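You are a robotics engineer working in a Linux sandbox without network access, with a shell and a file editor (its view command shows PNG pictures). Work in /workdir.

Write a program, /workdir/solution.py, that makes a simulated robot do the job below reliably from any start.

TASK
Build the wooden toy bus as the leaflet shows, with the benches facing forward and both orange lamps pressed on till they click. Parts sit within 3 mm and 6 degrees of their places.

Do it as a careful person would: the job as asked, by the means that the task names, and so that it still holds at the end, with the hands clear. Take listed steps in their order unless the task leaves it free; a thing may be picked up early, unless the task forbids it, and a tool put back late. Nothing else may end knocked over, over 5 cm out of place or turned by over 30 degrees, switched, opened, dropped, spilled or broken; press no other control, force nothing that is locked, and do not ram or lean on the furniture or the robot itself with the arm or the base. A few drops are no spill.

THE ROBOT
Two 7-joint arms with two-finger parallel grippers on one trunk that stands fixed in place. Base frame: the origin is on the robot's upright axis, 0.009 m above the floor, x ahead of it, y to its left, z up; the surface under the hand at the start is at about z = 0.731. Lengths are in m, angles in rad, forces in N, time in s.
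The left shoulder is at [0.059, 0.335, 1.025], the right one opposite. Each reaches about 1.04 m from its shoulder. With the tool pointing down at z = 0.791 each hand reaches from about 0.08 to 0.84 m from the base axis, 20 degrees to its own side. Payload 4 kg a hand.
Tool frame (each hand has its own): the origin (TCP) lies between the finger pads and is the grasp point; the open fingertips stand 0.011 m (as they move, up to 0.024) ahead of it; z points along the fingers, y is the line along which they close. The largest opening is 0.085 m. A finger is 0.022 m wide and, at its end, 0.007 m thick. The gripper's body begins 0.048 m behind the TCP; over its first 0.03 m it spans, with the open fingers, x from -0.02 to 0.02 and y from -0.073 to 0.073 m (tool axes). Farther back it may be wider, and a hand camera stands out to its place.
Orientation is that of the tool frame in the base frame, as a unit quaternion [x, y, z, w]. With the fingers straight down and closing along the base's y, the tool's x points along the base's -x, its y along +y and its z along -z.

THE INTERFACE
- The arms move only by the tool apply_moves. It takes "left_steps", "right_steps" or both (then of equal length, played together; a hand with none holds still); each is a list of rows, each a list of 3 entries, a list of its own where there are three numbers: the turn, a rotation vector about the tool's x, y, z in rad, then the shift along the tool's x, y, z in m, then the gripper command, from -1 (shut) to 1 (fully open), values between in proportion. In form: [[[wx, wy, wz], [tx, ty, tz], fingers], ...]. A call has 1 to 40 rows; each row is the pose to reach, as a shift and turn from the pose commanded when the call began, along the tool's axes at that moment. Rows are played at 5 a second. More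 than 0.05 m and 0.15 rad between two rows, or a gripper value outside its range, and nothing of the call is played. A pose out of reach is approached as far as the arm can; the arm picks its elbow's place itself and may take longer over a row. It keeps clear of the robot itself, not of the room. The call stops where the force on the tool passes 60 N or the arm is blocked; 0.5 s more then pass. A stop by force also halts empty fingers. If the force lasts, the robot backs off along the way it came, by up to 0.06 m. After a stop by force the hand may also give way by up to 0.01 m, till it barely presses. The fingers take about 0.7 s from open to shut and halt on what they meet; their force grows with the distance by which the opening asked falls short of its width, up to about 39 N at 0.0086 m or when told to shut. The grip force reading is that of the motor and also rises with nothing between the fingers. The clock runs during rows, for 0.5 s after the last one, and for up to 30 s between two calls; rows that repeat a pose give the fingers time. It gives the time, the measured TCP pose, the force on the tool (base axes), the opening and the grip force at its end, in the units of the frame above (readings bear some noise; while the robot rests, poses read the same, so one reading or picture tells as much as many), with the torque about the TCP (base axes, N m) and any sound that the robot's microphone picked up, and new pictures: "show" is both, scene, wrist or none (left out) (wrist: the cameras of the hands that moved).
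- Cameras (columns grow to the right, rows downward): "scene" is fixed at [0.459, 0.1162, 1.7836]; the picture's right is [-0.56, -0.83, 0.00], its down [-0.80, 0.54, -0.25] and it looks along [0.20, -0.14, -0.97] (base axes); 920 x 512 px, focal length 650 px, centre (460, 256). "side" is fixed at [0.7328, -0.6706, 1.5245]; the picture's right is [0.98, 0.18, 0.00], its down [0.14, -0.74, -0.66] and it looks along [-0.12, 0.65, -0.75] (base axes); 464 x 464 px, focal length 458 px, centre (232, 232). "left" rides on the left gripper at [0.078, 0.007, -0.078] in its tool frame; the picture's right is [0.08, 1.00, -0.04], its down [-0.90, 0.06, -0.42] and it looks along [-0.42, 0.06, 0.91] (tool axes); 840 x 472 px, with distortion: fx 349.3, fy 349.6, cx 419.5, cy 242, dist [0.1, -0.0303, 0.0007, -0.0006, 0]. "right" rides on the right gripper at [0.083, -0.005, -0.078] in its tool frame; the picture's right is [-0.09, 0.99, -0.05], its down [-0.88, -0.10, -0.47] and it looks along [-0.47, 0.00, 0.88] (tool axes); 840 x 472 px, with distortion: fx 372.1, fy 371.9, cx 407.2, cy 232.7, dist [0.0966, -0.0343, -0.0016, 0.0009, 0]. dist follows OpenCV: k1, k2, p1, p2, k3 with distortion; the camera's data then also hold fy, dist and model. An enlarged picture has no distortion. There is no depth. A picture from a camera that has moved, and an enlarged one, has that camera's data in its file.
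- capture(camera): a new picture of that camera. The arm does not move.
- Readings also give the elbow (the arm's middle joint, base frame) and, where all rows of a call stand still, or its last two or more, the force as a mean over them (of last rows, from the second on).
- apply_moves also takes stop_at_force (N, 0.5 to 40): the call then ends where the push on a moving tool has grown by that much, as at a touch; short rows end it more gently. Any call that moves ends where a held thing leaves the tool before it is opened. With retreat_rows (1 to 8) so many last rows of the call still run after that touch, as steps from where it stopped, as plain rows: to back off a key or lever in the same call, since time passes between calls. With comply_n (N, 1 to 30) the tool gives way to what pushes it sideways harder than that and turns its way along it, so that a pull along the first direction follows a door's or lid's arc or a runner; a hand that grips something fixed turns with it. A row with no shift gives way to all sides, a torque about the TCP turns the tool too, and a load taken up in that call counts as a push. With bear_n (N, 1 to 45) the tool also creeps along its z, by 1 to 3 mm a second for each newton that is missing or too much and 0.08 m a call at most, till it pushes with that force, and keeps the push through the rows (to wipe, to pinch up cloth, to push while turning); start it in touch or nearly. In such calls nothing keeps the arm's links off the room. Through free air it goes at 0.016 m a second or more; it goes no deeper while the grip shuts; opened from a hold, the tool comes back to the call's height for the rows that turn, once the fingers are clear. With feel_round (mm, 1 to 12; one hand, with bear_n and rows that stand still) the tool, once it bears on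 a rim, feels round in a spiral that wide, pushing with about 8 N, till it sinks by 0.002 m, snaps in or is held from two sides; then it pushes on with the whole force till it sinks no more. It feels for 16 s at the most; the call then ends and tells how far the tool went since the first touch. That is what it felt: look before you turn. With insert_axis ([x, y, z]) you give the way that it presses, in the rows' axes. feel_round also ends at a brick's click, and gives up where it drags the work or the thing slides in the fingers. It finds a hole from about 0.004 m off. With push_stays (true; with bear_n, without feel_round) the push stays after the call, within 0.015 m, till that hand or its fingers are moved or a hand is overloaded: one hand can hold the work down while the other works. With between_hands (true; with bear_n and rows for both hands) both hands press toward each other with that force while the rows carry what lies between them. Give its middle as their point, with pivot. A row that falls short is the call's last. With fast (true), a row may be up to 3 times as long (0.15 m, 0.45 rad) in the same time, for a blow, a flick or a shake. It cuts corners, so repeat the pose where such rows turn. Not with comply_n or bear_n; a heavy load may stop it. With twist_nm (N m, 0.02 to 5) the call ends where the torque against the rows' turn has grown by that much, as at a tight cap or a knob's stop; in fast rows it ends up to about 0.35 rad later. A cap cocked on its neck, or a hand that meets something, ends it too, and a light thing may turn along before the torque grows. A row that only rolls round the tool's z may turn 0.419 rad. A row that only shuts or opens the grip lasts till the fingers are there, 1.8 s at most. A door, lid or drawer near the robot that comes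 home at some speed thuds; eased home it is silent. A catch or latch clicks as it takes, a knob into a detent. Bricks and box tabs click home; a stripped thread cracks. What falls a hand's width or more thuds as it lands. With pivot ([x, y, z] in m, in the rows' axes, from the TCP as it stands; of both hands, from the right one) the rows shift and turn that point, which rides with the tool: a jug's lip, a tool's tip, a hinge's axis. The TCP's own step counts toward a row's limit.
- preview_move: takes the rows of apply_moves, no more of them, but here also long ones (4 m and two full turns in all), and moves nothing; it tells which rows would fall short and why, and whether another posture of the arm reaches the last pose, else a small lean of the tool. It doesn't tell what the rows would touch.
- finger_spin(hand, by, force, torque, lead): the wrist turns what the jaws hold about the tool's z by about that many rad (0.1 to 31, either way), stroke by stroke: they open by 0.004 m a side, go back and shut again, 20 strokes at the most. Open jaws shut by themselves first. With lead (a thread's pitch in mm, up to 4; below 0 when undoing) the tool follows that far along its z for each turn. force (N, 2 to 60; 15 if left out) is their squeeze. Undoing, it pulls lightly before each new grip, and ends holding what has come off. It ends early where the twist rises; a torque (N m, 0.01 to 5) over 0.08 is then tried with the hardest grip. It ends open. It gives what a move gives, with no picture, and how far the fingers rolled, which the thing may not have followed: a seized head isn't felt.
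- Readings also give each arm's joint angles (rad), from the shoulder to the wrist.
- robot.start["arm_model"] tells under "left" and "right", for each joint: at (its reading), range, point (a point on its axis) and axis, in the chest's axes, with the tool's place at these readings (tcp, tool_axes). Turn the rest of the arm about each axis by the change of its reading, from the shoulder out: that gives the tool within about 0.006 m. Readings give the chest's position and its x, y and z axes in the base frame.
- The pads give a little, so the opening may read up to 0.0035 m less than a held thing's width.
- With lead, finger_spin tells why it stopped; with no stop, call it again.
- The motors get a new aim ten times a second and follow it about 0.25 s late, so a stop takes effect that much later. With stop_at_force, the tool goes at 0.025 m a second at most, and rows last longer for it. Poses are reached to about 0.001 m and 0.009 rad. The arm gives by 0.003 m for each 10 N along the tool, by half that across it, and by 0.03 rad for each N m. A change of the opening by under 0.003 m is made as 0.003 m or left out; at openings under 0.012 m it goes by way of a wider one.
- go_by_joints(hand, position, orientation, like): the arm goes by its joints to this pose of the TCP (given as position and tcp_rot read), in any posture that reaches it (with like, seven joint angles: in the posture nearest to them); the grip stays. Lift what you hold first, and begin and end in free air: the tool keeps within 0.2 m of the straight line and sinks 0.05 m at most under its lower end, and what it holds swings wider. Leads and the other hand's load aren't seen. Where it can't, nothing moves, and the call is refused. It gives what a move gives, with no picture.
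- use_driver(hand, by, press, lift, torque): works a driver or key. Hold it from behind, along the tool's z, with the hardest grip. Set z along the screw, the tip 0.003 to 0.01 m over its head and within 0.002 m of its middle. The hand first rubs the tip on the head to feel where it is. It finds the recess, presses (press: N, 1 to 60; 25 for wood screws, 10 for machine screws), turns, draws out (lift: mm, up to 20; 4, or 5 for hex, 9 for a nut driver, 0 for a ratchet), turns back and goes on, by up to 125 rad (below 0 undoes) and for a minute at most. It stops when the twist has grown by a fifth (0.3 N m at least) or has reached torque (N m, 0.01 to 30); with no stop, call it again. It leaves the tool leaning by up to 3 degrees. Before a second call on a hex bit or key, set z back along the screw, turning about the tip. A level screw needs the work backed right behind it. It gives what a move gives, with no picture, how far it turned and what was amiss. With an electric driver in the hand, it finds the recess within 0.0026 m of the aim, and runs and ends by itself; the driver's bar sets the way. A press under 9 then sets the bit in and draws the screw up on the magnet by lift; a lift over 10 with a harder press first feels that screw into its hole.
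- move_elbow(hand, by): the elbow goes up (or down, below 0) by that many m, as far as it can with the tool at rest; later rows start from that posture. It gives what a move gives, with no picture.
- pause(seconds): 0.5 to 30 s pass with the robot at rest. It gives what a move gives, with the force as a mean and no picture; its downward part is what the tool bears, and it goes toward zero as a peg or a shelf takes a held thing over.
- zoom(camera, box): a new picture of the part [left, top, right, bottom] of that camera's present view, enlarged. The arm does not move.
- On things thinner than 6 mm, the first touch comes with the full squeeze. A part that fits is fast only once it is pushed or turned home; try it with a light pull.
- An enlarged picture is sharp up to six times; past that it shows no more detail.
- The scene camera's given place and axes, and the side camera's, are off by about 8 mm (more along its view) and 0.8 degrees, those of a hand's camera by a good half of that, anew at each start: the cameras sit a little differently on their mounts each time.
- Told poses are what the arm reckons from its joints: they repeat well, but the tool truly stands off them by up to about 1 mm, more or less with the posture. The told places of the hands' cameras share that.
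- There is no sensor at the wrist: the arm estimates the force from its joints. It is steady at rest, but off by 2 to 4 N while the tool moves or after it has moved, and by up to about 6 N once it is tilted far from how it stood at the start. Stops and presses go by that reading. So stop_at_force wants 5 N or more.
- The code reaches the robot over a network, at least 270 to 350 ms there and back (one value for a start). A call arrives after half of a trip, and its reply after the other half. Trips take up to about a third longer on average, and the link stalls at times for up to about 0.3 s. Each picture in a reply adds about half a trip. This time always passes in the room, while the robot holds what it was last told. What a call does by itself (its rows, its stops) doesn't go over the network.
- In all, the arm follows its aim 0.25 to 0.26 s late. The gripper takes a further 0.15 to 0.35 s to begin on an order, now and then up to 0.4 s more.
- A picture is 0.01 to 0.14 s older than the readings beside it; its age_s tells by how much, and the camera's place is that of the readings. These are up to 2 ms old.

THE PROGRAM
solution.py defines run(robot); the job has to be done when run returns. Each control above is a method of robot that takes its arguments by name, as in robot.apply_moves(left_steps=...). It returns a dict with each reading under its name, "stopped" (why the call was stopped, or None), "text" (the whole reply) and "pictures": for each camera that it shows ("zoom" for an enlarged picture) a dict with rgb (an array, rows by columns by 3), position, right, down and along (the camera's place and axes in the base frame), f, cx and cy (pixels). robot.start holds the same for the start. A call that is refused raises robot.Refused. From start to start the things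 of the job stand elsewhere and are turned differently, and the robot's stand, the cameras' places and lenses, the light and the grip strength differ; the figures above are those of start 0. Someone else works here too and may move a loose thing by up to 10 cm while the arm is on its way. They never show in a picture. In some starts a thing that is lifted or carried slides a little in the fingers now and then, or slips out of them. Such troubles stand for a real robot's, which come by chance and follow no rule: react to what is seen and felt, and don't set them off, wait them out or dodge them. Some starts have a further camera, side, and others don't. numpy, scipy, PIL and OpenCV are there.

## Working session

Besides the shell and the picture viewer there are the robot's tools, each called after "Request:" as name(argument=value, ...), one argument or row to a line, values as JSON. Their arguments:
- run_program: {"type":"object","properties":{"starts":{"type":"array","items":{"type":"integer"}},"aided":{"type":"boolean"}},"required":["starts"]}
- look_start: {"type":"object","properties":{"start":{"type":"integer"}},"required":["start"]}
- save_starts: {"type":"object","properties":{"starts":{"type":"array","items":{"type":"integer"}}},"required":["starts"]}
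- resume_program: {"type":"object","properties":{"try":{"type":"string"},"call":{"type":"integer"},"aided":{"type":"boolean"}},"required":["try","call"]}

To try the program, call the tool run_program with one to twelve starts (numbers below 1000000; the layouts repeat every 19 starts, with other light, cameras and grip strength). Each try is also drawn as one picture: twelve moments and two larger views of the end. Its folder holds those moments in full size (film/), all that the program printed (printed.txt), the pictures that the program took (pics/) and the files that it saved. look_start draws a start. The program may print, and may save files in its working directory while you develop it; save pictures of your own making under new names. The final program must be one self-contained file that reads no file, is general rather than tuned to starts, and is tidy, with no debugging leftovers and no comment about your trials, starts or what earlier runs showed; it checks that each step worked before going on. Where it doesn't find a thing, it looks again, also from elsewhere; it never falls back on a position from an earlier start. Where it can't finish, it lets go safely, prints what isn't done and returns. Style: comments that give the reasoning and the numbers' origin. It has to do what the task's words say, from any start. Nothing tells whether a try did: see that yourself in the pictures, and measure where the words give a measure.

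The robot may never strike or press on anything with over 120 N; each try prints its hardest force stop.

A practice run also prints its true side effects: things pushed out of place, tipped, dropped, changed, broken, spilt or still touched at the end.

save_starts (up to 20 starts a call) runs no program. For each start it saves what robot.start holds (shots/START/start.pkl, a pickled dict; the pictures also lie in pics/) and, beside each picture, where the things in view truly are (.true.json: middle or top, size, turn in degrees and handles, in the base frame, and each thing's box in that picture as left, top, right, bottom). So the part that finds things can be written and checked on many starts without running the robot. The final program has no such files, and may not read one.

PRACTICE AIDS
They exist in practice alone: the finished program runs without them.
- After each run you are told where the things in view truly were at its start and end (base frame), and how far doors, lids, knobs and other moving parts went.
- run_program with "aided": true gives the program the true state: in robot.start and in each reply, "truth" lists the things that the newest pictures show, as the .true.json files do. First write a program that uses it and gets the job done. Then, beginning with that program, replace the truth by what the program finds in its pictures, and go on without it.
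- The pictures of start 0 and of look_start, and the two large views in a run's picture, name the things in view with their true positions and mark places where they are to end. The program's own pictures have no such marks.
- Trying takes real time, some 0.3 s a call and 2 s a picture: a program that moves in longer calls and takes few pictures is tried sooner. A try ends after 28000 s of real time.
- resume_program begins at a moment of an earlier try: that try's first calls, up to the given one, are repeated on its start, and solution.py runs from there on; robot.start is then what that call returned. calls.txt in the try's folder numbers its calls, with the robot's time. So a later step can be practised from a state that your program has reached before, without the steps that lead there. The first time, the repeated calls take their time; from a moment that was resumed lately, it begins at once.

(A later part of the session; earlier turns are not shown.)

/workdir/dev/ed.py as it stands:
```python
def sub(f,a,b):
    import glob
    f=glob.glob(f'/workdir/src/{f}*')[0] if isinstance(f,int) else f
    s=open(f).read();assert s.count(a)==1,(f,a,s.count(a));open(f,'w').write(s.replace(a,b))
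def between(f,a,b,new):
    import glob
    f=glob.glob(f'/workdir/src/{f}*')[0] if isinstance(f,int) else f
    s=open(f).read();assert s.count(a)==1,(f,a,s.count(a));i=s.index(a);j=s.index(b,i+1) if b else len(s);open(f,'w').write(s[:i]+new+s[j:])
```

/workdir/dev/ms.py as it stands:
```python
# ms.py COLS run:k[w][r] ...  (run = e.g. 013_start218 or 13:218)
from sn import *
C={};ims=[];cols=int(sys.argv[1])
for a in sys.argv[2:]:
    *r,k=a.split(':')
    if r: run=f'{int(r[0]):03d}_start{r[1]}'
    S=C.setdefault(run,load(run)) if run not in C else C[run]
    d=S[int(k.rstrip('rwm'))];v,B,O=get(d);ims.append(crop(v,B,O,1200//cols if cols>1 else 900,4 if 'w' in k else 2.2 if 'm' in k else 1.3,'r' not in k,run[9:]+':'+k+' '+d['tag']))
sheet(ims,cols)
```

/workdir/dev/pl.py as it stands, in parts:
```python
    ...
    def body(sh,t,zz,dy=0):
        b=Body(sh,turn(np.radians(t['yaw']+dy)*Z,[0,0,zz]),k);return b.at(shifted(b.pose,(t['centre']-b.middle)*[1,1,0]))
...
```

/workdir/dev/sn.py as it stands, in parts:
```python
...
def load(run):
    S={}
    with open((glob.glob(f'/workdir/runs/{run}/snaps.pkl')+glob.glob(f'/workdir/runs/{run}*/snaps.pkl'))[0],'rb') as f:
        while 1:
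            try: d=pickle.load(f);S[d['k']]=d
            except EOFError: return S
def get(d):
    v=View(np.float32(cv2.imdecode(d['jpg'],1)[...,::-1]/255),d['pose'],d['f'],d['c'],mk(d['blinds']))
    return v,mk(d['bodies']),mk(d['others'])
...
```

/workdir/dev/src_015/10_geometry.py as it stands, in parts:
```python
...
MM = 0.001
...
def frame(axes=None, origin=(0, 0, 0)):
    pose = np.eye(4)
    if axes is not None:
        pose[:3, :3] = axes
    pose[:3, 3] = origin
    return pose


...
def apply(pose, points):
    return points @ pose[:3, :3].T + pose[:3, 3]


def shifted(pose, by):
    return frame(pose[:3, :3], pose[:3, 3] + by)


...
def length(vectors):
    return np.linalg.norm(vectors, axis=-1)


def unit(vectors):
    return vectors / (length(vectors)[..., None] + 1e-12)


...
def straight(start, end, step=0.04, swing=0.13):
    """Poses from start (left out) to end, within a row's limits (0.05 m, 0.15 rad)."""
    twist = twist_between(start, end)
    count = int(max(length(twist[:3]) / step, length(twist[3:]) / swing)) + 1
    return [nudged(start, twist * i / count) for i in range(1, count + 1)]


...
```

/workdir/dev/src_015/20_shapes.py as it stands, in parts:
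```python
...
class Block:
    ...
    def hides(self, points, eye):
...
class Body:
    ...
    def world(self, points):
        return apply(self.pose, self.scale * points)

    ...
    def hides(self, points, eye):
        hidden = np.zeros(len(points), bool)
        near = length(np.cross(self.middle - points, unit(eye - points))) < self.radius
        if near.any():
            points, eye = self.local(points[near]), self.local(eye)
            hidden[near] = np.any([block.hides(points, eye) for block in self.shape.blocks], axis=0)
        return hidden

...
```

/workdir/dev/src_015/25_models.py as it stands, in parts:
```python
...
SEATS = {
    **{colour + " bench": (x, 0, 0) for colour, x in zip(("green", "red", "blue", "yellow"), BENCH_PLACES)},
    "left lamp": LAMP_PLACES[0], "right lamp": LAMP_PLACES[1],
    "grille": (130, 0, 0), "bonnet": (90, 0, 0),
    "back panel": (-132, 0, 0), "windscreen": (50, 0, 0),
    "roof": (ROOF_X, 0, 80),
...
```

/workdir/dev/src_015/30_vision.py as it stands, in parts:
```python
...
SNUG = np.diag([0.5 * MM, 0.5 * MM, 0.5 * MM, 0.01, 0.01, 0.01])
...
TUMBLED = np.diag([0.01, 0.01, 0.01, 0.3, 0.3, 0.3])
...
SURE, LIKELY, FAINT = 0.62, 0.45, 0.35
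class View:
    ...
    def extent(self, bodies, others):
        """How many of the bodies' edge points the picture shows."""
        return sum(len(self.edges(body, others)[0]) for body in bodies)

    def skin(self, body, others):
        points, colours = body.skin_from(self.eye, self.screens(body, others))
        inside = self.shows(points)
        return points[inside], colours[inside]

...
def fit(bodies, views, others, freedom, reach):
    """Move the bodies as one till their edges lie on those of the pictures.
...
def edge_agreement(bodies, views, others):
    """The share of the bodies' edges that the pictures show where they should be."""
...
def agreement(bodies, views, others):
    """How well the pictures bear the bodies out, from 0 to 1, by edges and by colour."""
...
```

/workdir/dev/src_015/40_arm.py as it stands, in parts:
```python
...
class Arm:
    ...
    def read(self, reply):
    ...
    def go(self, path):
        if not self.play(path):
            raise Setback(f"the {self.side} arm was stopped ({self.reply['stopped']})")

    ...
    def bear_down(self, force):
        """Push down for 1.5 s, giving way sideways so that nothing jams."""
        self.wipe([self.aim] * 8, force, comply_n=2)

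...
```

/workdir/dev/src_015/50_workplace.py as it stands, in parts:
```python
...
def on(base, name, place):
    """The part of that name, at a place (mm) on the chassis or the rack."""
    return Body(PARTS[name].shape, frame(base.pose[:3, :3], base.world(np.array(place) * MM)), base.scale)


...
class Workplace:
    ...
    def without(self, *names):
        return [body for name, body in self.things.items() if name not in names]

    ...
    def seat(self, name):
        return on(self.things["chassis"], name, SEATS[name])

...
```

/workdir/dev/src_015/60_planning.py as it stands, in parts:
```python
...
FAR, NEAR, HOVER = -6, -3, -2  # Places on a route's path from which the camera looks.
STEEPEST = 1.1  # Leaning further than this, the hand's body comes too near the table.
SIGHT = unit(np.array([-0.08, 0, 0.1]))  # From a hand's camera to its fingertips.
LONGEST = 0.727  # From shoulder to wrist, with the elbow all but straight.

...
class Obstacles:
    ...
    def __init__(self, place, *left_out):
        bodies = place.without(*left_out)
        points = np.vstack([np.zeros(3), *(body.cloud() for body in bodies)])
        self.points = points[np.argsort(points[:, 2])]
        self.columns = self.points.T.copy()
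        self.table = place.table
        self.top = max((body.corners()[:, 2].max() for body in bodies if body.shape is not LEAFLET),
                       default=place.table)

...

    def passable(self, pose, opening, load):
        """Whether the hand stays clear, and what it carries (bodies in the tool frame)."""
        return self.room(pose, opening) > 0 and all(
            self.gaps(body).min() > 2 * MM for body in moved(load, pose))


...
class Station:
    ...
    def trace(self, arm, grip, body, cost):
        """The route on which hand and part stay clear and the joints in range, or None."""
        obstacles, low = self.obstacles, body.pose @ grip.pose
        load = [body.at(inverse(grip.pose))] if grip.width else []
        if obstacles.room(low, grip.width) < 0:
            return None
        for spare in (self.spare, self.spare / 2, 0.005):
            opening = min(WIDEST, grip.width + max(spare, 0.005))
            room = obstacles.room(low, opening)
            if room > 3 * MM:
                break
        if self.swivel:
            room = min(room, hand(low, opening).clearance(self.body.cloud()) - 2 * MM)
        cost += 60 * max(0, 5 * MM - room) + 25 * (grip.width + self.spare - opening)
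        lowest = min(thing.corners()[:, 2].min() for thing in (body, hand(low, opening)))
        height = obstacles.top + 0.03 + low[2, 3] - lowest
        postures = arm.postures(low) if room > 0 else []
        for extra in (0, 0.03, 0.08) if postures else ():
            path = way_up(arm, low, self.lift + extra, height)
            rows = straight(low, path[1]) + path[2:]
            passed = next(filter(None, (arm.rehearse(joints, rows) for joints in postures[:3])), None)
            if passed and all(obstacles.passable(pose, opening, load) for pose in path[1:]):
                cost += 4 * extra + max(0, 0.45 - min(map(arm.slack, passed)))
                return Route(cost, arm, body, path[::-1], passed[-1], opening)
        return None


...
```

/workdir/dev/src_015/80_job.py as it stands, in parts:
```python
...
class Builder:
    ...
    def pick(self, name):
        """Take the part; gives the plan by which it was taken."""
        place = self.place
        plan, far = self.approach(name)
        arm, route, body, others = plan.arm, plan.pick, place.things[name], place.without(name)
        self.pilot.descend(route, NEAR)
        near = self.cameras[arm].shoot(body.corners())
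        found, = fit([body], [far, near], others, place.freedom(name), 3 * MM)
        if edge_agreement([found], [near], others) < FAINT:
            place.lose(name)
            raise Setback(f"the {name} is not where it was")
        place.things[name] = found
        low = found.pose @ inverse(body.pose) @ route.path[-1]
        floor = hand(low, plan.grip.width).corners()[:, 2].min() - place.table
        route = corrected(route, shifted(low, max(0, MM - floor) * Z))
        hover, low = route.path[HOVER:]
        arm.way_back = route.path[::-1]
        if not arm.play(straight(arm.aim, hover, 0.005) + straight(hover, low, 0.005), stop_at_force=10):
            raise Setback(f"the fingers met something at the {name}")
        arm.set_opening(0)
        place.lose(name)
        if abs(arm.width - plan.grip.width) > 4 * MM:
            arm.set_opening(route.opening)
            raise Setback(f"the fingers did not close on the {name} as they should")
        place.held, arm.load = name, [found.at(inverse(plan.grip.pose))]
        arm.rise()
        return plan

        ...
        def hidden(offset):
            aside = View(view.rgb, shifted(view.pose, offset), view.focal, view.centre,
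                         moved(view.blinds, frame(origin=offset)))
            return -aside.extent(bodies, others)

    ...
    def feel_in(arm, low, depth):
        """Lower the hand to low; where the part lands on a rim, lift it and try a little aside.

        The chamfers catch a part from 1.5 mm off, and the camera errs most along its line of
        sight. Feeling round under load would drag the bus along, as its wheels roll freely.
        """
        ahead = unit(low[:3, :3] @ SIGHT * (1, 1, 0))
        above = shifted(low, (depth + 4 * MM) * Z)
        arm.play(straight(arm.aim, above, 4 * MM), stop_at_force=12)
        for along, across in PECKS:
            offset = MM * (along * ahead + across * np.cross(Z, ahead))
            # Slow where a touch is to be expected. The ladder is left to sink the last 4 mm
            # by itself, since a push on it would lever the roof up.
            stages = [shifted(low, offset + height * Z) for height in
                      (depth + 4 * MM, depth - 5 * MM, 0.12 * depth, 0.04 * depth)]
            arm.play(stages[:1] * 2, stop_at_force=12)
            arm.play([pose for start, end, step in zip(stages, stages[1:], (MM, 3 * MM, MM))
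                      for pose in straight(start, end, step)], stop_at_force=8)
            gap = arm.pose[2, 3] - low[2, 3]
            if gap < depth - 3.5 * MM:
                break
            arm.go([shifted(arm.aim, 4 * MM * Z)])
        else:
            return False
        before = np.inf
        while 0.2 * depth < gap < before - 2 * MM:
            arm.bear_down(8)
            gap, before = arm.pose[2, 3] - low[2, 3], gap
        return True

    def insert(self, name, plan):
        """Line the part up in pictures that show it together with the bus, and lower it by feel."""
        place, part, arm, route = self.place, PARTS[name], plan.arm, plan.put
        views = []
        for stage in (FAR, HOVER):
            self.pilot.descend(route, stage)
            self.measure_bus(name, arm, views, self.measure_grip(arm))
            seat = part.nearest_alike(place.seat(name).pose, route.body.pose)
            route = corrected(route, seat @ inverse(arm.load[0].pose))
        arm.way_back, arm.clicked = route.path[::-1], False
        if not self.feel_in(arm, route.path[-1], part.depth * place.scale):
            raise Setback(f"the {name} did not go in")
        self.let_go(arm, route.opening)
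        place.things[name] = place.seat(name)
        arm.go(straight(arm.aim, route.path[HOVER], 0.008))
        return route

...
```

```bash
cd /workdir && cat > /tmp/e.py <<'EOF'
exec(open('dev/ed.py').read())
sub(60,'''SIGHT = unit(np.array([-0.08, 0, 0.1]))  # From a hand's camera to its fingertips.
''','''EYE = np.array([0.08, 0, -0.078])  # About where a hand's camera rides in the tool frame.
SIGHT = unit(0.022 * Z - EYE)  # From there to the fingertips.
''')
sub(60,"        bodies = place.without(*left_out)\n","        self.bodies = bodies = place.without(*left_out)\n")
sub(60,'''                cost += 4 * extra + max(0, 0.45 - min(map(arm.slack, passed)))
''','''                cost += 4 * extra + max(0, 0.45 - min(map(arm.slack, passed)))
                cost += sum(max(0, obstacles.hidden(body, path[-1 - stage]) - 0.6) for stage in (FAR, NEAR))
''')
sub(60,'''    def passable(self''','''    def hidden(self, body, pose):
        """The share of the body that the things hide from the camera of a hand at the pose."""
        points, eye = body.world(body.shape.skin[::len(body.shape.skin) // 30]), apply(pose, EYE)
        return np.any([other.hides(points, eye) for other in self.bodies], axis=0).mean()

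    def passable(self''')
sub(80,'''        if edge_agreement([found], [near], others) < FAINT:
''','''        # Where its neighbours hide the part, it will do that they are in their places.
        witnesses = [found] if near.extent([found], others) > 40 else others
        if edge_agreement(witnesses, [near], others) < FAINT and near.extent(witnesses, others) > 40:
''')
between(80,'''            gap = arm.pose[2, 3] - low[2, 3]
            if gap < depth - 3.5 * MM:''','    def insert(','''            gap, before = arm.pose[2, 3] - low[2, 3], depth - 1.5 * MM
            while 0.2 * depth < gap < before - 2 * MM:  # It has entered, but binds.
                arm.bear_down(8)
                gap, before = arm.pose[2, 3] - low[2, 3], gap
            if gap < 0.6 * depth:
                return True
            arm.go(straight(arm.aim, shifted(arm.aim, (depth + 4 * MM - gap) * Z), 8 * MM))
        return False

''')
EOF
python3 /tmp/e.py
cat > dev/se.py <<'EOF'
from sn import *
R=collections.defaultdict(list)
for f in sorted(glob.glob(f'/workdir/runs/{int(sys.argv[1]):03d}_start*'))[int(sys.argv[2])::2]:
    S=load(f.split('/')[-1])
    for k,d in S.items():
        if d['tag'].startswith('seated'):
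            n=d['tag'][7:];v,B,O=get(d);seat=on(next(o for o in O if o.name=='chassis'),n,SEATS[n])
            snug,free=(fit([seat],[v],O,*l) for l in ((SNUG, 2 * MM), (TUMBLED / 3, 6 * MM)))
            e=edge_agreement(snug,[v],O);R[n.replace('left ','').replace('right ','')].append((e,agreement(snug,[v],O)/e,edge_agreement(free,[v],O)-e,length(snug[0].middle-seat.middle)*1e3,f[-3:]+':'+str(k)))
pickle.dump(dict(R),open(f'/tmp/se{sys.argv[2]}.pkl','wb'))
EOF
(timeout 570 python3 dev/se.py 17 0 &  timeout 570 python3 dev/se.py 17 1; wait); python3 - <<'EOF'
import pickle
A,B=(pickle.load(open(f'/tmp/se{i}.pkl','rb')) for i in (0,1))
for n in A:
    L=A[n]+B[n];print(n,*[f'{t} {x[i]:.2f}({x[4]})' for i,t,fn in((0,'edge',min),(1,'colour',min),(2,'free gain',max),(3,'off',max)) for x in [fn(L,key=lambda x:x[i])]])
EOF
```

```text
green bench edge 0.77(305:9) colour 1.00(305:9) free gain 0.07(314:9) off 0.41(311:9)
red bench edge 0.68(317:17) colour 1.00(305:17) free gain 0.11(310:26) off 0.35(319:17)
blue bench edge 0.83(317:25) colour 1.00(305:28) free gain 0.04(311:25) off 0.56(311:25)
yellow bench edge 0.80(317:33) colour 1.00(305:36) free gain 0.04(321:35) off 0.55(318:41)
lamp edge 0.54(318:70) colour 0.60(314:52) free gain 0.19(311:41) off 0.78(316:50)
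grille edge 0.70(309:73) colour 1.00(305:64) free gain 0.14(305:64) off 0.34(317:61)
bonnet edge 0.69(309:81) colour 1.00(305:72) free gain 0.10(309:81) off 0.53(309:81)
back panel edge 0.80(316:84) colour 1.00(305:81) free gain 0.01(305:81) off 0.43(311:75)
windscreen edge 0.75(305:90) colour 1.00(305:90) free gain 0.04(319:83) off 0.35(307:90)
roof edge 0.87(316:100) colour 1.00(305:97) free gain 0.04(316:100) off 0.91(316:100)
drum edge 0.70(305:105) colour 1.00(305:105) free gain 0.10(307:106) off 0.53(316:108)
trunk edge 0.67(311:108) colour 1.00(305:116) free gain 0.07(317:115) off 0.46(317:115)
bale edge 0.63(311:116) colour 1.00(305:124) free gain 0.13(311:116) off 0.42(311:116)
churn edge 0.56(305:132) colour 1.00(305:132) free gain 0.22(305:132) off 0.45(310:156)
ladder edge 0.45(321:141) colour 0.25(321:141) free gain 0.06(314:136) off 0.36(318:155)
sign edge 0.63(317:149) colour 0.95(321:170) free gain 0.21(317:149) off 0.38(307:148)
```

```bash
cd /workdir && python3 dev/ms.py 4 17:305:132 132r 17:317:149 149r 17:314:52r 17:305:125 126 127; cat dev/refine.py
```

```text
from sn import *
import time
M={
'grille':(lambda p:Shape([prism("silver", arch(46, p[0], 40), 0, -4, 4,p[1]), tenon(30, 0, -13)],on_both_faces(oblong(p[2],p[3],0),0,8,p[4])),[24,.5,36,24,15]),
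'bale':(lambda p:Shape([Block("straw",[oblong(p[0],p[1],0),oblong(28,p[2],p[3]),oblong(28,p[2],p[4]),oblong(p[5],p[6],p[7])]),Block("straw",[oblong(p[5],p[6],p[7]),oblong(p[8],p[9],39)])],[(oblong(10.6, 10.6, 0), -Z)]),[25,40,43,3,23,22,42,32,3,44]),
'left lamp':(lambda p:Shape([turned("orange", [(p[0], 0), (p[0], p[1]), (p[2], p[3])])], [(circle(8.4, 0), -Z),(circle(p[2],p[3]),Z)], 1.2 * MM),[16,18,11,22.6]),
'churn':(lambda p:Shape([turned("silver", [(30, 0), (30, p[0]), (p[1], p[2])]), turned("silver", [(p[1], p[2]), (p[1], p[3])]),turned("silver", [(p[4], p[3]), (p[4], 45)])], [(circle(14.6, 0), -Z)]),[28,18,36,41,22]),
'drum':(lambda p:Shape([turned("red", [(p[0], 0), (p[0], p[1])]), turned("white", [(p[2], p[1]), (p[2], p[3])])],[(circle(14.6, 0), -Z)]),[32,31,33.2,34.3]),
'trunk':(lambda p:Shape([box("brown", p[0], p[1], 0, p[2], bevel=p[3])], [(oblong(10.6, 10.6, 0), -Z)]),[22,48,34,1.8]),
'bonnet':(lambda p:Shape([prism("blue", arch(p[1], p[0], p[2]), 0, -p[3], p[3])],[(circle(8.6, 0, x), -Z) for x in (18, -18)]),[22,45.8,35.8,30.9]),
}
R=[load(r.split('/')[-1]) for r in sorted(glob.glob('/workdir/runs/013*'))]
for name in sys.argv[1:]:
    f,p=M[name];p=np.array(p,float);D=[]
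    for S in R:
        for tag in('confirm','near','grip','seated'):
            D+=[(tag,*get(d)) for d in S.values() if d['tag'].startswith(tag) and d['bodies'] and d['bodies'][0][0]==name][-1:]
    D=[(t,v,B[0],[o for o in O if o.may_hide(B[0],v.eye)]) for t,v,B,O in D]
    def sc(sh):
        return np.array([edge_agreement(fit([Body(sh,b.pose,b.scale)],[v],O,ASKEW*.3 if t=='grip' else STANDING*.5,1.6*MM),[v],O) for t,v,b,O in D])
    s0=sc(PARTS[name].shape);best=sc(f(p)).mean();t0=time.time()
    for step in(1.5,1,.6,.6,.3):
        for i in range(len(p)):
            for w in(1,-1):
                ok=False
                while time.time()-t0<130:
                    q=p.copy();q[i]+=w*step
                    if q[i]<0 or "lamp" in name and q[i]<10: break
                    s=sc(f(q)).mean()
                    if s<=best+.001: break
                    best,p,ok=s,q,True
                if ok: break
    print(name,s0.reshape(-1,4).mean(0),'->',sc(f(p)).reshape(-1,4).mean(0),p,round(time.time()-t0),flush=True)
```

View /tmp/o.png

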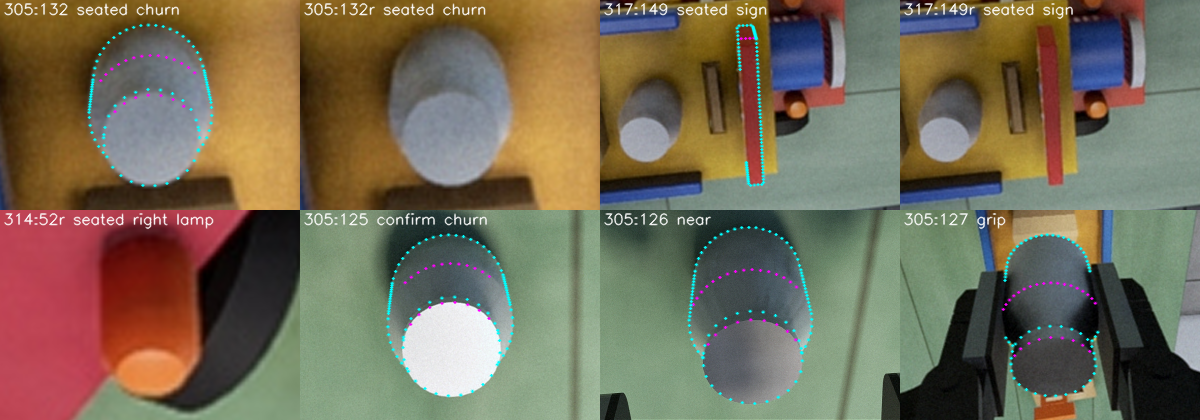

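```bash
cd /workdir && wc -l src/*.py && cat src/10_geometry.py src/20_shapes.py src/25_models.py
```

```text
   122 src/10_geometry.py
   217 src/20_shapes.py
   195 src/25_models.py
   344 src/30_vision.py
    95 src/35_cameras.py
   161 src/40_arm.py
   301 src/50_workplace.py
   301 src/60_planning.py
    91 src/70_motion.py
   409 src/80_job.py
  2236 total
import collections
import functools
import itertools
import operator
import re

import cv2
import numpy as np
from scipy import ndimage
from scipy.sparse.csgraph import dijkstra
from scipy.spatial import ConvexHull, cKDTree
from scipy.spatial.transform import Rotation

MM = 0.001
X, Y, Z = np.eye(3)
first = operator.itemgetter(0)


# ---------------------------------------------------------------------------
# Poses: 4 x 4 matrices that take a thing's own coordinates to its parent's.
# ---------------------------------------------------------------------------

def rotation(vector):
    return cv2.Rodrigues(np.asarray(vector, float))[0]


def rotation_vector(matrix):
    skew = np.array([matrix[2, 1] - matrix[1, 2], matrix[0, 2] - matrix[2, 0],
                     matrix[1, 0] - matrix[0, 1]]) / 2
    cosine = (matrix[0, 0] + matrix[1, 1] + matrix[2, 2] - 1) / 2
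    if cosine < -0.9:  # Near a half turn the quick formula loses the axis.
        return Rotation.from_matrix(matrix[:3, :3]).as_rotvec()
    sine = np.sqrt(skew @ skew) + 1e-12
    return skew * np.arctan2(sine, cosine) / sine


def frame(axes=None, origin=(0, 0, 0)):
    pose = np.eye(4)
    if axes is not None:
        pose[:3, :3] = axes
    pose[:3, 3] = origin
    return pose


def turn(vector, origin=(0, 0, 0)):
    return frame(rotation(vector), origin)


def inverse(pose):
    return frame(pose[:3, :3].T, -pose[:3, :3].T @ pose[:3, 3])


def apply(pose, points):
    return points @ pose[:3, :3].T + pose[:3, 3]


def shifted(pose, by):
    return frame(pose[:3, :3], pose[:3, 3] + by)


def nudged(pose, twist):
    """The pose shifted by twist[:3] and turned about its origin by twist[3:]."""
    return frame(rotation(twist[3:]) @ pose[:3, :3], pose[:3, 3] + twist[:3])


def about(centre, twist):
    """The motion that turns by twist[3:] about a point and shifts by twist[:3]."""
    return turn(twist[3:], centre + twist[:3]) @ frame(origin=-centre)


def spun(centre, angle):
    """The motion that turns about the upright through a point."""
    return about(centre, np.array([0, 0, 0, 0, 0, angle]))


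def tipped(direction):
    """The shortest turn that makes the direction point down."""
    return turn(unit(np.cross(direction, -Z) + 1e-6 * Y) * np.arccos(-direction[2]))


def downward(yaw, origin=(0, 0, 0)):
    """A tool pose with the fingers straight down."""
    return frame(rotation(yaw * Z) @ np.diag([-1.0, 1, -1]), origin)


def twist_between(start, end):
    return np.concatenate([end[:3, 3] - start[:3, 3],
                           rotation_vector(end[:3, :3] @ start[:3, :3].T)])


def length(vectors):
    return np.linalg.norm(vectors, axis=-1)


def unit(vectors):
    return vectors / (length(vectors)[..., None] + 1e-12)


def heading(pose):
    return np.arctan2(pose[1, 0], pose[0, 0])


def straight(start, end, step=0.04, swing=0.13):
    """Poses from start (left out) to end, within a row's limits (0.05 m, 0.15 rad)."""
    twist = twist_between(start, end)
    count = int(max(length(twist[:3]) / step, length(twist[3:]) / swing)) + 1
    return [nudged(start, twist * i / count) for i in range(1, count + 1)]


def camera_pose(picture):
    axes = np.column_stack([picture["right"], picture["down"], picture["along"]])
    return frame(Rotation.from_matrix(axes).as_matrix(), picture["position"])


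class Setback(Exception):
    """A step did not work out; the caller looks again and tries anew."""


class Impasse(Exception):
    """The job cannot be finished."""


# ---------------------------------------------------------------------------
# Shapes: every thing is a few convex blocks. The same blocks give the edges
# that the cameras look for, tell what hides what, and serve as obstacles.
# ---------------------------------------------------------------------------

# How much an edge of each kind counts. In flat light, a crease may not show at all.
OUTLINE, MARK, CREASE = 1.0, 0.9, 0.3


class Block:
    """A convex solid through a stack of corner rings (mm), its edges rounded by bevel."""

    def __init__(self, colour, rings, bevel=0.0):
        rings = np.array(rings, float) * MM
        self.colour, self.bevel = colour, bevel * MM
        self.corners = rings.reshape(-1, 3)
        self.middle = self.corners.mean(axis=0)
        self.radius = length(self.corners - self.middle).max()
        index = np.arange(len(self.corners)).reshape(rings.shape[:2])
        onward = np.roll(index, -1, axis=1)
        sides = np.stack([index[:-1], onward[:-1], onward[1:], index[1:]], axis=-1)
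        self.faces = [index[0], index[-1], *sides.reshape(-1, 4)]
        normals, beside = [], {}
        for face in self.faces:
            a, b, c = self.corners[face[:3]]
            normal = np.cross(b - a, c - a) / MM ** 2
            normals.append(unit(normal * np.sign(normal @ (a - self.middle))))
            for pair in zip(face, np.roll(face, -1)):
                beside.setdefault(tuple(sorted(pair)), []).append(normals[-1])
        self.normals = np.array(normals)
        self.offsets = (self.corners @ self.normals.T).max(axis=0)
        self.edges = [(*self.corners[list(pair)], *both) for pair, both in beside.items()]

    def distance(self, points):
        """Negative inside; outside never more than the true distance."""
        return (points @ self.normals.T - self.offsets).max(axis=1)

    def hides(self, points, eye):
        rays = eye - points
        near = length(np.cross(self.middle - points, unit(rays))) < self.radius
        room = self.offsets - points[near] @ self.normals.T
        rate = rays[near] @ self.normals.T + 1e-12
        enters = np.where(rate < 0, room / rate, 0).max(axis=1, initial=0)
        leaves = np.where(rate > 0, room / rate, 1).min(axis=1, initial=1)
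        near[near] = (enters < leaves) & (leaves < 1)  # A camera's own housing hides nothing.
        return near

    def surface(self, spacing):
        """Rows of point and normal, on a grid over each face."""
        rows = []
        for face, normal in zip(self.faces, self.normals):
            corners = self.corners[face]
            along = unit(corners[1] - corners[0])
            axes = np.array([along, np.cross(normal, along)])
            flat = (corners - corners[0]) @ axes.T
            grid = itertools.product(*(low + (high - low) * midpoints((high - low) / spacing)
                                       for low, high in zip(flat.min(axis=0), flat.max(axis=0))))
            points = corners[0] + np.array(list(grid)) @ axes
            rows += [(point, normal) for point in points[self.distance(points) < 1e-6]]
        return rows


def midpoints(count):
    count = max(1, round(count))
    return (np.arange(count) + 0.5) / count


def oblong(long, wide, z, x=0.0, y=0.0):
    return [(x + a * long / 2, y + b * wide / 2, z) for a, b in ((1, 1), (-1, 1), (-1, -1), (1, -1))]


def circle(diameter, z, x=0.0, y=0.0):
    angles = 2 * np.pi * midpoints(16 if diameter < 10 else 24)
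    return [(x + diameter / 2 * np.cos(a), y + diameter / 2 * np.sin(a), z) for a in angles]


def box(colour, long, wide, low, high, x=0.0, y=0.0, bevel=0.0):
    return Block(colour, [oblong(long, wide, z, x, y) for z in (low, high)], bevel)


def turned(colour, profile, x=0.0, y=0.0):
    """A solid of revolution from (diameter, height) pairs."""
    return Block(colour, [circle(diameter, z, x, y) for diameter, z in profile])


def prism(colour, outline, axis, low, high, bevel=0.0):
    """An outline in the two other coordinates, drawn out along an axis."""
    return Block(colour, [np.insert(np.array(outline, float), axis, end, axis=1)
                          for end in (low, high)], bevel)


class Shape:
    """Blocks, and marks (slots, holes, print) as pairs of outline and face normal."""

    def __init__(self, blocks, marks=(), spacing=2 * MM):
        self.blocks = blocks
        self.corners = np.vstack([block.corners for block in blocks])
        self.middle = (self.corners.min(axis=0) + self.corners.max(axis=0)) / 2
        self.radius = length(self.corners - self.middle).max()

        lines = [(edge, block.bevel, block.colour) for block in blocks for edge in block.edges]
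        for outline, normal in marks:
            outline = np.array(outline) * MM
            lines += [((a, b, normal, normal), 0.0, "")
                      for a, b in zip(outline, np.roll(outline, 1, axis=0))]
        self.lines, bevels, colours = map(np.array, zip(*lines))
        shares = [midpoints(length(b - a) / spacing) for a, b, _, _ in self.lines]
        line = np.repeat(np.arange(len(lines)), [len(share) for share in shares])
        a, b, left, right = self.lines[line].transpose(1, 0, 2)
        points = a + np.concatenate(shares)[:, None] * (b - a)
        # Where two blocks join there is no edge to be seen.
        free = np.minimum(self.distance(points + MM * (0.5 * left - 0.1 * right)),
                          self.distance(points + MM * (0.5 * right - 0.1 * left))) > 0
        self.line = line[free]
        self.edges = np.stack([points, unit(b - a), left, right])[:, free]
        self.bevels, self.edge_colours = bevels[self.line], colours[self.line]

        patches = [(row, block.colour) for block in blocks for row in block.surface(2 * spacing)]
        rows, colours = map(np.array, zip(*patches))
        free = self.distance(rows[:, 0] + 0.3 * MM * rows[:, 1]) > 0
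        self.cloud = np.vstack([rows[free, 0], self.edges[0, ::2], self.corners])
        for outline, normal in marks:  # Inside a mark, the paint does not show.
            free &= Block("", [np.add(outline, way * normal) for way in (1, -1)]).distance(rows[:, 0]) > 0
        self.skin, self.skin_normals, self.skin_colours = rows[free, 0], rows[free, 1], colours[free]

    def distance(self, points):
        return np.min([block.distance(points) for block in self.blocks], axis=0)


class Body:
    """A shape at a pose, in this start's size."""

    def __init__(self, shape, pose, scale=1.0):
        self.shape, self.pose, self.scale = shape, pose, scale
        self.middle = self.world(shape.middle)
        self.radius = scale * shape.radius

    def at(self, pose):
        return Body(self.shape, pose, self.scale)

    def centred(self, point, spin=np.eye(4)):
        """The body with its middle at the point, and turned about it."""
        return self.at(frame(spin[:3, :3], point) @ shifted(self.pose, -self.middle))

    def world(self, points):
        return apply(self.pose, self.scale * points)

    def local(self, points):
        return apply(inverse(self.pose), points) / self.scale

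    def corners(self):
        return self.world(self.shape.corners)

    def cloud(self):
        return self.world(self.shape.cloud)

    def clearance(self, points):
        """How near the points come, up to 0.03 m."""
        points = self.local(points[length(points - self.middle) < self.radius + 0.03])
        return self.scale * min(
            block.distance(points[length(points - block.middle) < block.radius + 0.03])
            .min(initial=0.03) for block in self.shape.blocks)

    def hides(self, points, eye):
        hidden = np.zeros(len(points), bool)
        near = length(np.cross(self.middle - points, unit(eye - points))) < self.radius
        if near.any():
            points, eye = self.local(points[near]), self.local(eye)
            hidden[near] = np.any([block.hides(points, eye) for block in self.shape.blocks], axis=0)
        return hidden

    def in_sight(self, points, eye, others):
        return ~np.any([body.hides(points, eye) for body in {self, *others}], axis=0)

    def may_hide(self, body, eye):
        towards, mine = body.middle - eye, self.middle - eye
        nearest = towards * np.clip(mine @ towards / (towards @ towards), 0, 1)
        return length(mine - nearest) < self.radius + body.radius

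    def skin_from(self, eye, others=()):
        """Up to 300 points of the surface to be seen from the eye, and their colours."""
        shape = self.shape
        facing = (unit(self.local(eye) - shape.skin) * shape.skin_normals).sum(axis=1)
        index = np.flatnonzero(facing > 0.3)
        index = index[(midpoints(min(300, len(index))) * len(index)).astype(int)]
        points = self.world(shape.skin[index] + 0.3 * MM * shape.skin_normals[index])
        seen = self.in_sight(points, eye, others)
        return points[seen], shape.skin_colours[index[seen]]

    def edges_from(self, eye, others=()):
        """The edge points to be seen from the eye.

        Gives their places, the outward direction across each as the eye sees it, and their weights.
        """
        shape = self.shape
        points, along, left, right = shape.edges
        sight = unit(self.local(eye) - points)
        facing = np.array([(sight * side).sum(axis=1) for side in (left, right)])
        bend = (left * right).sum(axis=1)
        outline = facing[0] * facing[1] < 0
        mark = shape.edge_colours == ""
        inner = (facing.min(axis=0) > 0.15) & (mark | (bend < 0.9))
        index = np.flatnonzero(outline | inner)
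        outward = unit(left + right)
        lifted = self.world(points[index] + 0.3 * MM * outward[index])
        index = index[self.in_sight(lifted, eye, others)]
        outward, bevel = outward[index], shape.bevels[index, None]
        across = unit(np.cross(along[index], sight[index]))
        across[(across * outward).sum(axis=1) < 0] *= -1
        core = points[index] - bevel * outward * np.sqrt(2 / (1 + bend[index, None]))
        places = core + bevel * np.where(outline[index, None], across, outward)
        weights = np.select([mark, outline], [MARK, OUTLINE], CREASE)[index]
        return self.world(places), across @ self.pose[:3, :3].T, weights


def moved(bodies, motion):
    return [body.at(motion @ body.pose) for body in bodies]
# ---------------------------------------------------------------------------
# The kit. Sizes are in mm, measured in enlarged pictures from several sides, for
# a kit whose chassis is 286 mm long; the kit at hand is scaled to what is seen.
# Each part is described as it sits on the bus: x forward, z up, and the origin
# in the face that it rests on.
# ---------------------------------------------------------------------------

def tenon(wide, root, end, colour="wood"):
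    neck = end - np.sign(end - root) * 2.8
    return Block(colour, [oblong(8, wide, root), oblong(8, wide, neck), oblong(4.8, wide - 3.2, end)])


def arch(wide, shoulder, top):
    return [(wide / 2, 0), *((wide / 2 * np.cos(a), shoulder + (top - shoulder) * np.sin(a))
                             for a in np.linspace(0, np.pi, 13)), (-wide / 2, 0)]


def on_both_faces(outline, axis, apart, z):
    """A level outline, stood up on two opposite faces at the height z."""
    upright = np.array(outline)[:, :2] + (0, z)
    return [(np.insert(upright, axis, way * apart / 2, axis=1), way * np.eye(3)[axis])
            for way in (1, -1)]


BENCH_PLACES = (-100, -60, -20, 20)  # Along the chassis, from the rear.
LAMP_PLACES = ((104, 38, 0), (104, -38, 0))
LUGGAGE_PLACES = (-63, -23, 17, 59)  # Along the roof, from the rear.
DECK_HEIGHT = 44 * MM


def chassis_shape():
    pegs = [(x, y) for x in BENCH_PLACES for y in (25, -25)]
    pegs += [(72, 0), (108, 0), *(place[:2] for place in LAMP_PLACES)]
    tyre = ((46, 49.5), (52, 52.3), (52, 62.5), (46, 65.3))
    wheels = [Block("black", [[(x + a, way * y, b - 18) for a, b, _ in circle(diameter, 0)]
                              for diameter, y in tyre]) for x in (-84, 92) for way in (1, -1)]
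    return Shape([box("red", 286, 94, -20, 0, bevel=0.5), *wheels,
                  *(turned("wood", [(8, 0), (8, 7.8), (5.5, 10.2)], *at) for at in pegs)],
                 [(oblong(8.6, wide, 0, x), Z) for x, wide in ((-132, 60.5), (50, 50.5), (130, 30.5))])


def roof_shape():
    return Shape([box("yellow", 246, 100, 0, 8, bevel=0.5),
                  *(box("blue", 157, 8, 8, 24, y=y, bevel=1.5) for y in (46, -46)),
                  *(Block("wood", [oblong(10, 10, 8, x), oblong(10, 10, 15.2, x), oblong(6.6, 6.6, 18.2, x)])
                    for x in LUGGAGE_PLACES)],
                 [(oblong(8.8, wide, 8, x), Z)
                  for x, wide in ((-110, 34.7), (-91, 40.7), (91, 40.7), (109, 30.5))])


class Part:
    """A kind of part: its shape, and how it is handled.

    turns: in how many ways, turned about z, it fits its seat and looks the same.
    depth: how far it slides onto its pegs or into its slot.
    rests: the directions in it that can point down where it lies loose, the usual one first.
    holds: where to pinch it, as point, closing axis, width, bite (how far the fingertips
        pass the point) and a cost that ranks the holds.
    """

    def __init__(self, shape, turns, depth, rests, holds):
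        self.shape, self.turns, self.depth = shape, turns, depth * MM
        self.rests, self.holds = unit(np.array(rests, float)), holds

    def alike(self, pose):
        return [pose @ turn(2 * np.pi * i / self.turns * Z) for i in range(self.turns)]

    def nearest_alike(self, pose, other):
        """Of the part's like positions at pose, the one that is turned least from the other."""
        if self.turns > 2:
            return pose @ turn(heading(inverse(pose) @ other) * Z)
        return max(self.alike(pose), key=lambda like: like[:3, 0] @ other[:3, 0])

    def lying(self, rest, level, scale):
        """The part on that side on a level surface, its middle over the origin."""
        body = Body(self.shape, tipped(rest), scale)
        return body.at(shifted(body.pose, (*-body.middle[:2], level - body.corners()[:, 2].min())))


def bench(colour):
    shape = Shape([box(colour, 28, 86, 0, 18, x=-2, bevel=0.8), box(colour, 9, 86, 18, 46, x=-11.5, bevel=2)],
                  [*on_both_faces(circle(15.5, 0), 1, 86, 9), *((circle(8.6, 0, y=y), -Z) for y in (25, -25))])
    return Part(shape, 1, 10, [-Z, -X, (28, 0, 19), X, Y, -Y],
                [((-11.5, 0, 35), X, 9, 10, 0), ((-5, 0, 14), Y, 86, 9, 1),
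                 *(((-11.5, y, 34), X, 9, 11, 0.6) for y in (30, -30)),
                 *(((4, y, 9), Z, 18, 8, 0.6) for y in (0, 30, -30)),
                 *(((-11.5, y, 23), Z, 46, 9, 0.8) for y in (0, 30, -30)),
                 # Tipped on its face, it can only be had by two opposite edges.
                 *(((-2, y, 23), unit(np.array([-28, 0, 46])), 52.7, 7, 1.5) for y in (0, 25, -25))])


def panel(colour, foot, marks):
    shape = Shape([box(colour, 8, 86, 0, 80, bevel=0.8), tenon(foot, 0, -13), tenon(40, 80, 92)], marks)
    return Part(shape, 2, 13, [X], [((0, 0, 72), X, 8, 11, 0), ((0, 0, 62), Y, 86, 11, 1),
                                    ((0, 0, 86), Y, 40, 4, 1.5), ((0, 0, 8), X, 8, 11, 1)])


CHASSIS = chassis_shape()
RACK = Shape([box("wood", 196, 96, 0, 20, bevel=0.5)])
RACK_PLACES = {"back panel": (-84, 0, 20), "windscreen": (-42, 0, 20), "ladder": (0, 0, 101),
               "grille": (42, 0, 20), "sign": (84, 0, 20)}  # Each slot is cut for its own part.
LEAFLET = Shape([prism("white", [(0, 0), (140, 252), (180, 0)], 1, -200, 200)], spacing=6 * MM)

LAMP = Part(Shape([turned("orange", [(16, 0), (16, 17.4), (11.3, 22.6)])],
                  [(circle(8.4, 0), -Z), (circle(11.3, 22.6), Z)], 1.2 * MM),
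            24, 10, [X, -Z, Z], [((0, 0, 12), Y, 16, 7, 0), ((0, 0, 11.3), Z, 22.6, 5, 0.5)])
PARTS = {
    **{colour + " bench": bench(colour) for colour in ("red", "yellow", "blue", "green")},
    "left lamp": LAMP,
    "right lamp": LAMP,
    "bonnet": Part(Shape([prism("blue", arch(45.8, 22, 35.8), 0, -30.9, 30.9)],
                         [(circle(8.6, 0, x), -Z) for x in (18, -18)]),
                   2, 10, [-Z, Z, Y, X],
                   [((0, 0, 21), X, 61.8, 10, 0), ((-14, 0, 16), Y, 45.8, 9, 0.2)]),
    "grille": Part(Shape([prism("silver", arch(46, 24.6, 40), 0, -4, 4, bevel=0.5), tenon(30, 0, -13)],
                         on_both_faces(oblong(38, 24.6, 0), 0, 8, 16.5)),
                   2, 13, [X], [((0, 0, 18), Y, 46, 11, 0), ((0, 0, 29), X, 8, 8, 0)]),
    "back panel": panel("green", 60, on_both_faces(circle(66, 0), 0, 8, 40)),
    "windscreen": panel("white", 50, [mark for y in (19.8, -19.8) for mark in
                                      on_both_faces(oblong(32, 30, 0, y), 0, 8, 56.5)]),
    "roof": Part(roof_shape(), 1, 12, [-Z],
                 [((-3, 0, 13), X, 50, 3.5, 0), *(((0, y, 17), Y, 8, 7, 0.3) for y in (46, -46))]),
    "drum": Part(Shape([turned("red", [(32, 0), (32, 31)]), turned("white", [(33.2, 31), (33.2, 34.3)])],
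                       [(circle(14.6, 0), -Z)]),
                 24, 10, [-Z, X, Z], [((0, 0, 22), Y, 33, 10, 0)]),
    "trunk": Part(Shape([box("brown", 22, 47.7, 0, 33.7, bevel=1.8)], [(oblong(10.6, 10.6, 0), -Z)]),
                  2, 10, [-Z, X, Y, Z],
                  [((0, 0, 23), X, 22, 10, 0), ((0, 0, 23), Y, 48, 10, 0.1), ((0, 0, 17), Z, 34, 9, 0.3)]),
    "bale": Part(Shape([Block("straw", [oblong(27, 40, 0), oblong(28, 41.6, 7.5), oblong(28, 41.6, 23),
                                        oblong(22, 41.6, 32)]),
                        Block("straw", [oblong(22, 41.6, 32), oblong(4, 44, 39)])],
                       [(oblong(10.6, 10.6, 0), -Z)]),
                 2, 10, [-Z, X, Y],
                 [((0, 0, 18), X, 28, 9, 0.1), ((0, 0, 23), Y, 43, 10, 0)]),
    "churn": Part(Shape([turned("silver", [(30, 0), (30, 28), (18, 36)]), turned("silver", [(18, 36), (18, 41)]),
                         turned("silver", [(22, 41), (22, 45)])], [(circle(14.6, 0), -Z)]),
                  24, 10, [-Z, X, Z], [((0, 0, 20), Y, 30, 9, 0)]),
    "ladder": Part(Shape([box("orange", 8, 50, 0, 18, bevel=1), tenon(34, 0, -95, "orange")],
                         [mark for z in range(5) for mark in on_both_faces(oblong(22, 11, 0), 0, 8, -11.5 - 16 * z)]),
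                   2, 95, [X], [((0, 0, 10), X, 8, 7.5, 0), ((0, 0, 10), Y, 50, 7.5, 0),
                                 ((0, 0, -35), Y, 34, 7, 1)]),
    "sign": Part(Shape([box("red", 8, 80, 0, 26, bevel=1), tenon(30, 0, -8)]),
                 2, 8, [X], [((0, 0, 16), X, 8, 10, 0), ((0, 0, 14), Y, 80, 10, 0.6)]),
}

# The leaflet's steps 2 to 8 in their order, each part with its seat on the chassis.
ROOF_X, ROOF_TOP = -41, 88
SEATS = {
    **{colour + " bench": (x, 0, 0) for colour, x in zip(("green", "red", "blue", "yellow"), BENCH_PLACES)},
    "left lamp": LAMP_PLACES[0], "right lamp": LAMP_PLACES[1],
    "grille": (130, 0, 0), "bonnet": (90, 0, 0),
    "back panel": (-132, 0, 0), "windscreen": (50, 0, 0),
    "roof": (ROOF_X, 0, 80),
    **{name: (ROOF_X + x, 0, ROOF_TOP) for name, x in zip(("drum", "trunk", "bale", "churn"), LUGGAGE_PLACES)},
    "ladder": (ROOF_X - 110, 0, ROOF_TOP), "sign": (ROOF_X + 109, 0, ROOF_TOP),
}


def fingertip(opening):
    """How far the tips stand ahead of the TCP: each finger swings on a link of 57.5 mm."""
    return np.sqrt(0.0575 ** 2 - (opening / 2 - 0.0057) ** 2) - 0.033


def pads(opening_mm):
    """The two finger pads: 22 x 37.5 x 6.5 mm, their corners rounded by 5.4 mm."""
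    inner, tip = opening_mm / 2, fingertip(opening_mm * MM) / MM
    half = [(11, tip - 37.5), *((5.6 + 5.4 * np.cos(a), tip - 5.4 + 5.4 * np.sin(a))
                                for a in np.linspace(0, np.pi / 2, 5))]
    outline = half + [(-x, z) for x, z in half[::-1]]
    return [prism("black", outline, 1, way * inner, way * (inner + 6.5)) for way in (1, -1)]


@functools.cache
def hand_shape(opening_mm):
    """Fingers, body, camera and wrist in the tool frame, traced from pictures of the hand."""
    inner, tip = opening_mm / 2, fingertip(opening_mm * MM) / MM
    links = [(inner, tip - 37), (inner + 15, tip - 37), (inner + 33, tip - 45),
             (66 + opening_mm / 16, -61 - opening_mm / 3), (40, -100), (0, -80)]
    links = np.array(links)[ConvexHull(links).vertices]
    blocks = [*pads(opening_mm), box("black", 40, 50, -102, -48),
              box("black", 26, 36, -122, -83, x=-43), box("black", 44, 42, -130, -78, x=82),
              box("white", 44, 96, -170, -135, x=58), turned("white", [(76, -101), (94, -355)])]
    for way in (1, -1):
        blocks += [box("black", 15, 7.5, tip - 38, tip - 6, y=way * (inner + 10.25)),
                   prism("black", links * (way, 1), 0, -18, 18)]
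    return Shape(blocks, spacing=8 * MM)


OPEN_PADS = Shape(pads(85.2), spacing=1.5 * MM)


def hand(pose, opening):
    return Body(hand_shape(round(opening / MM)), pose)
```

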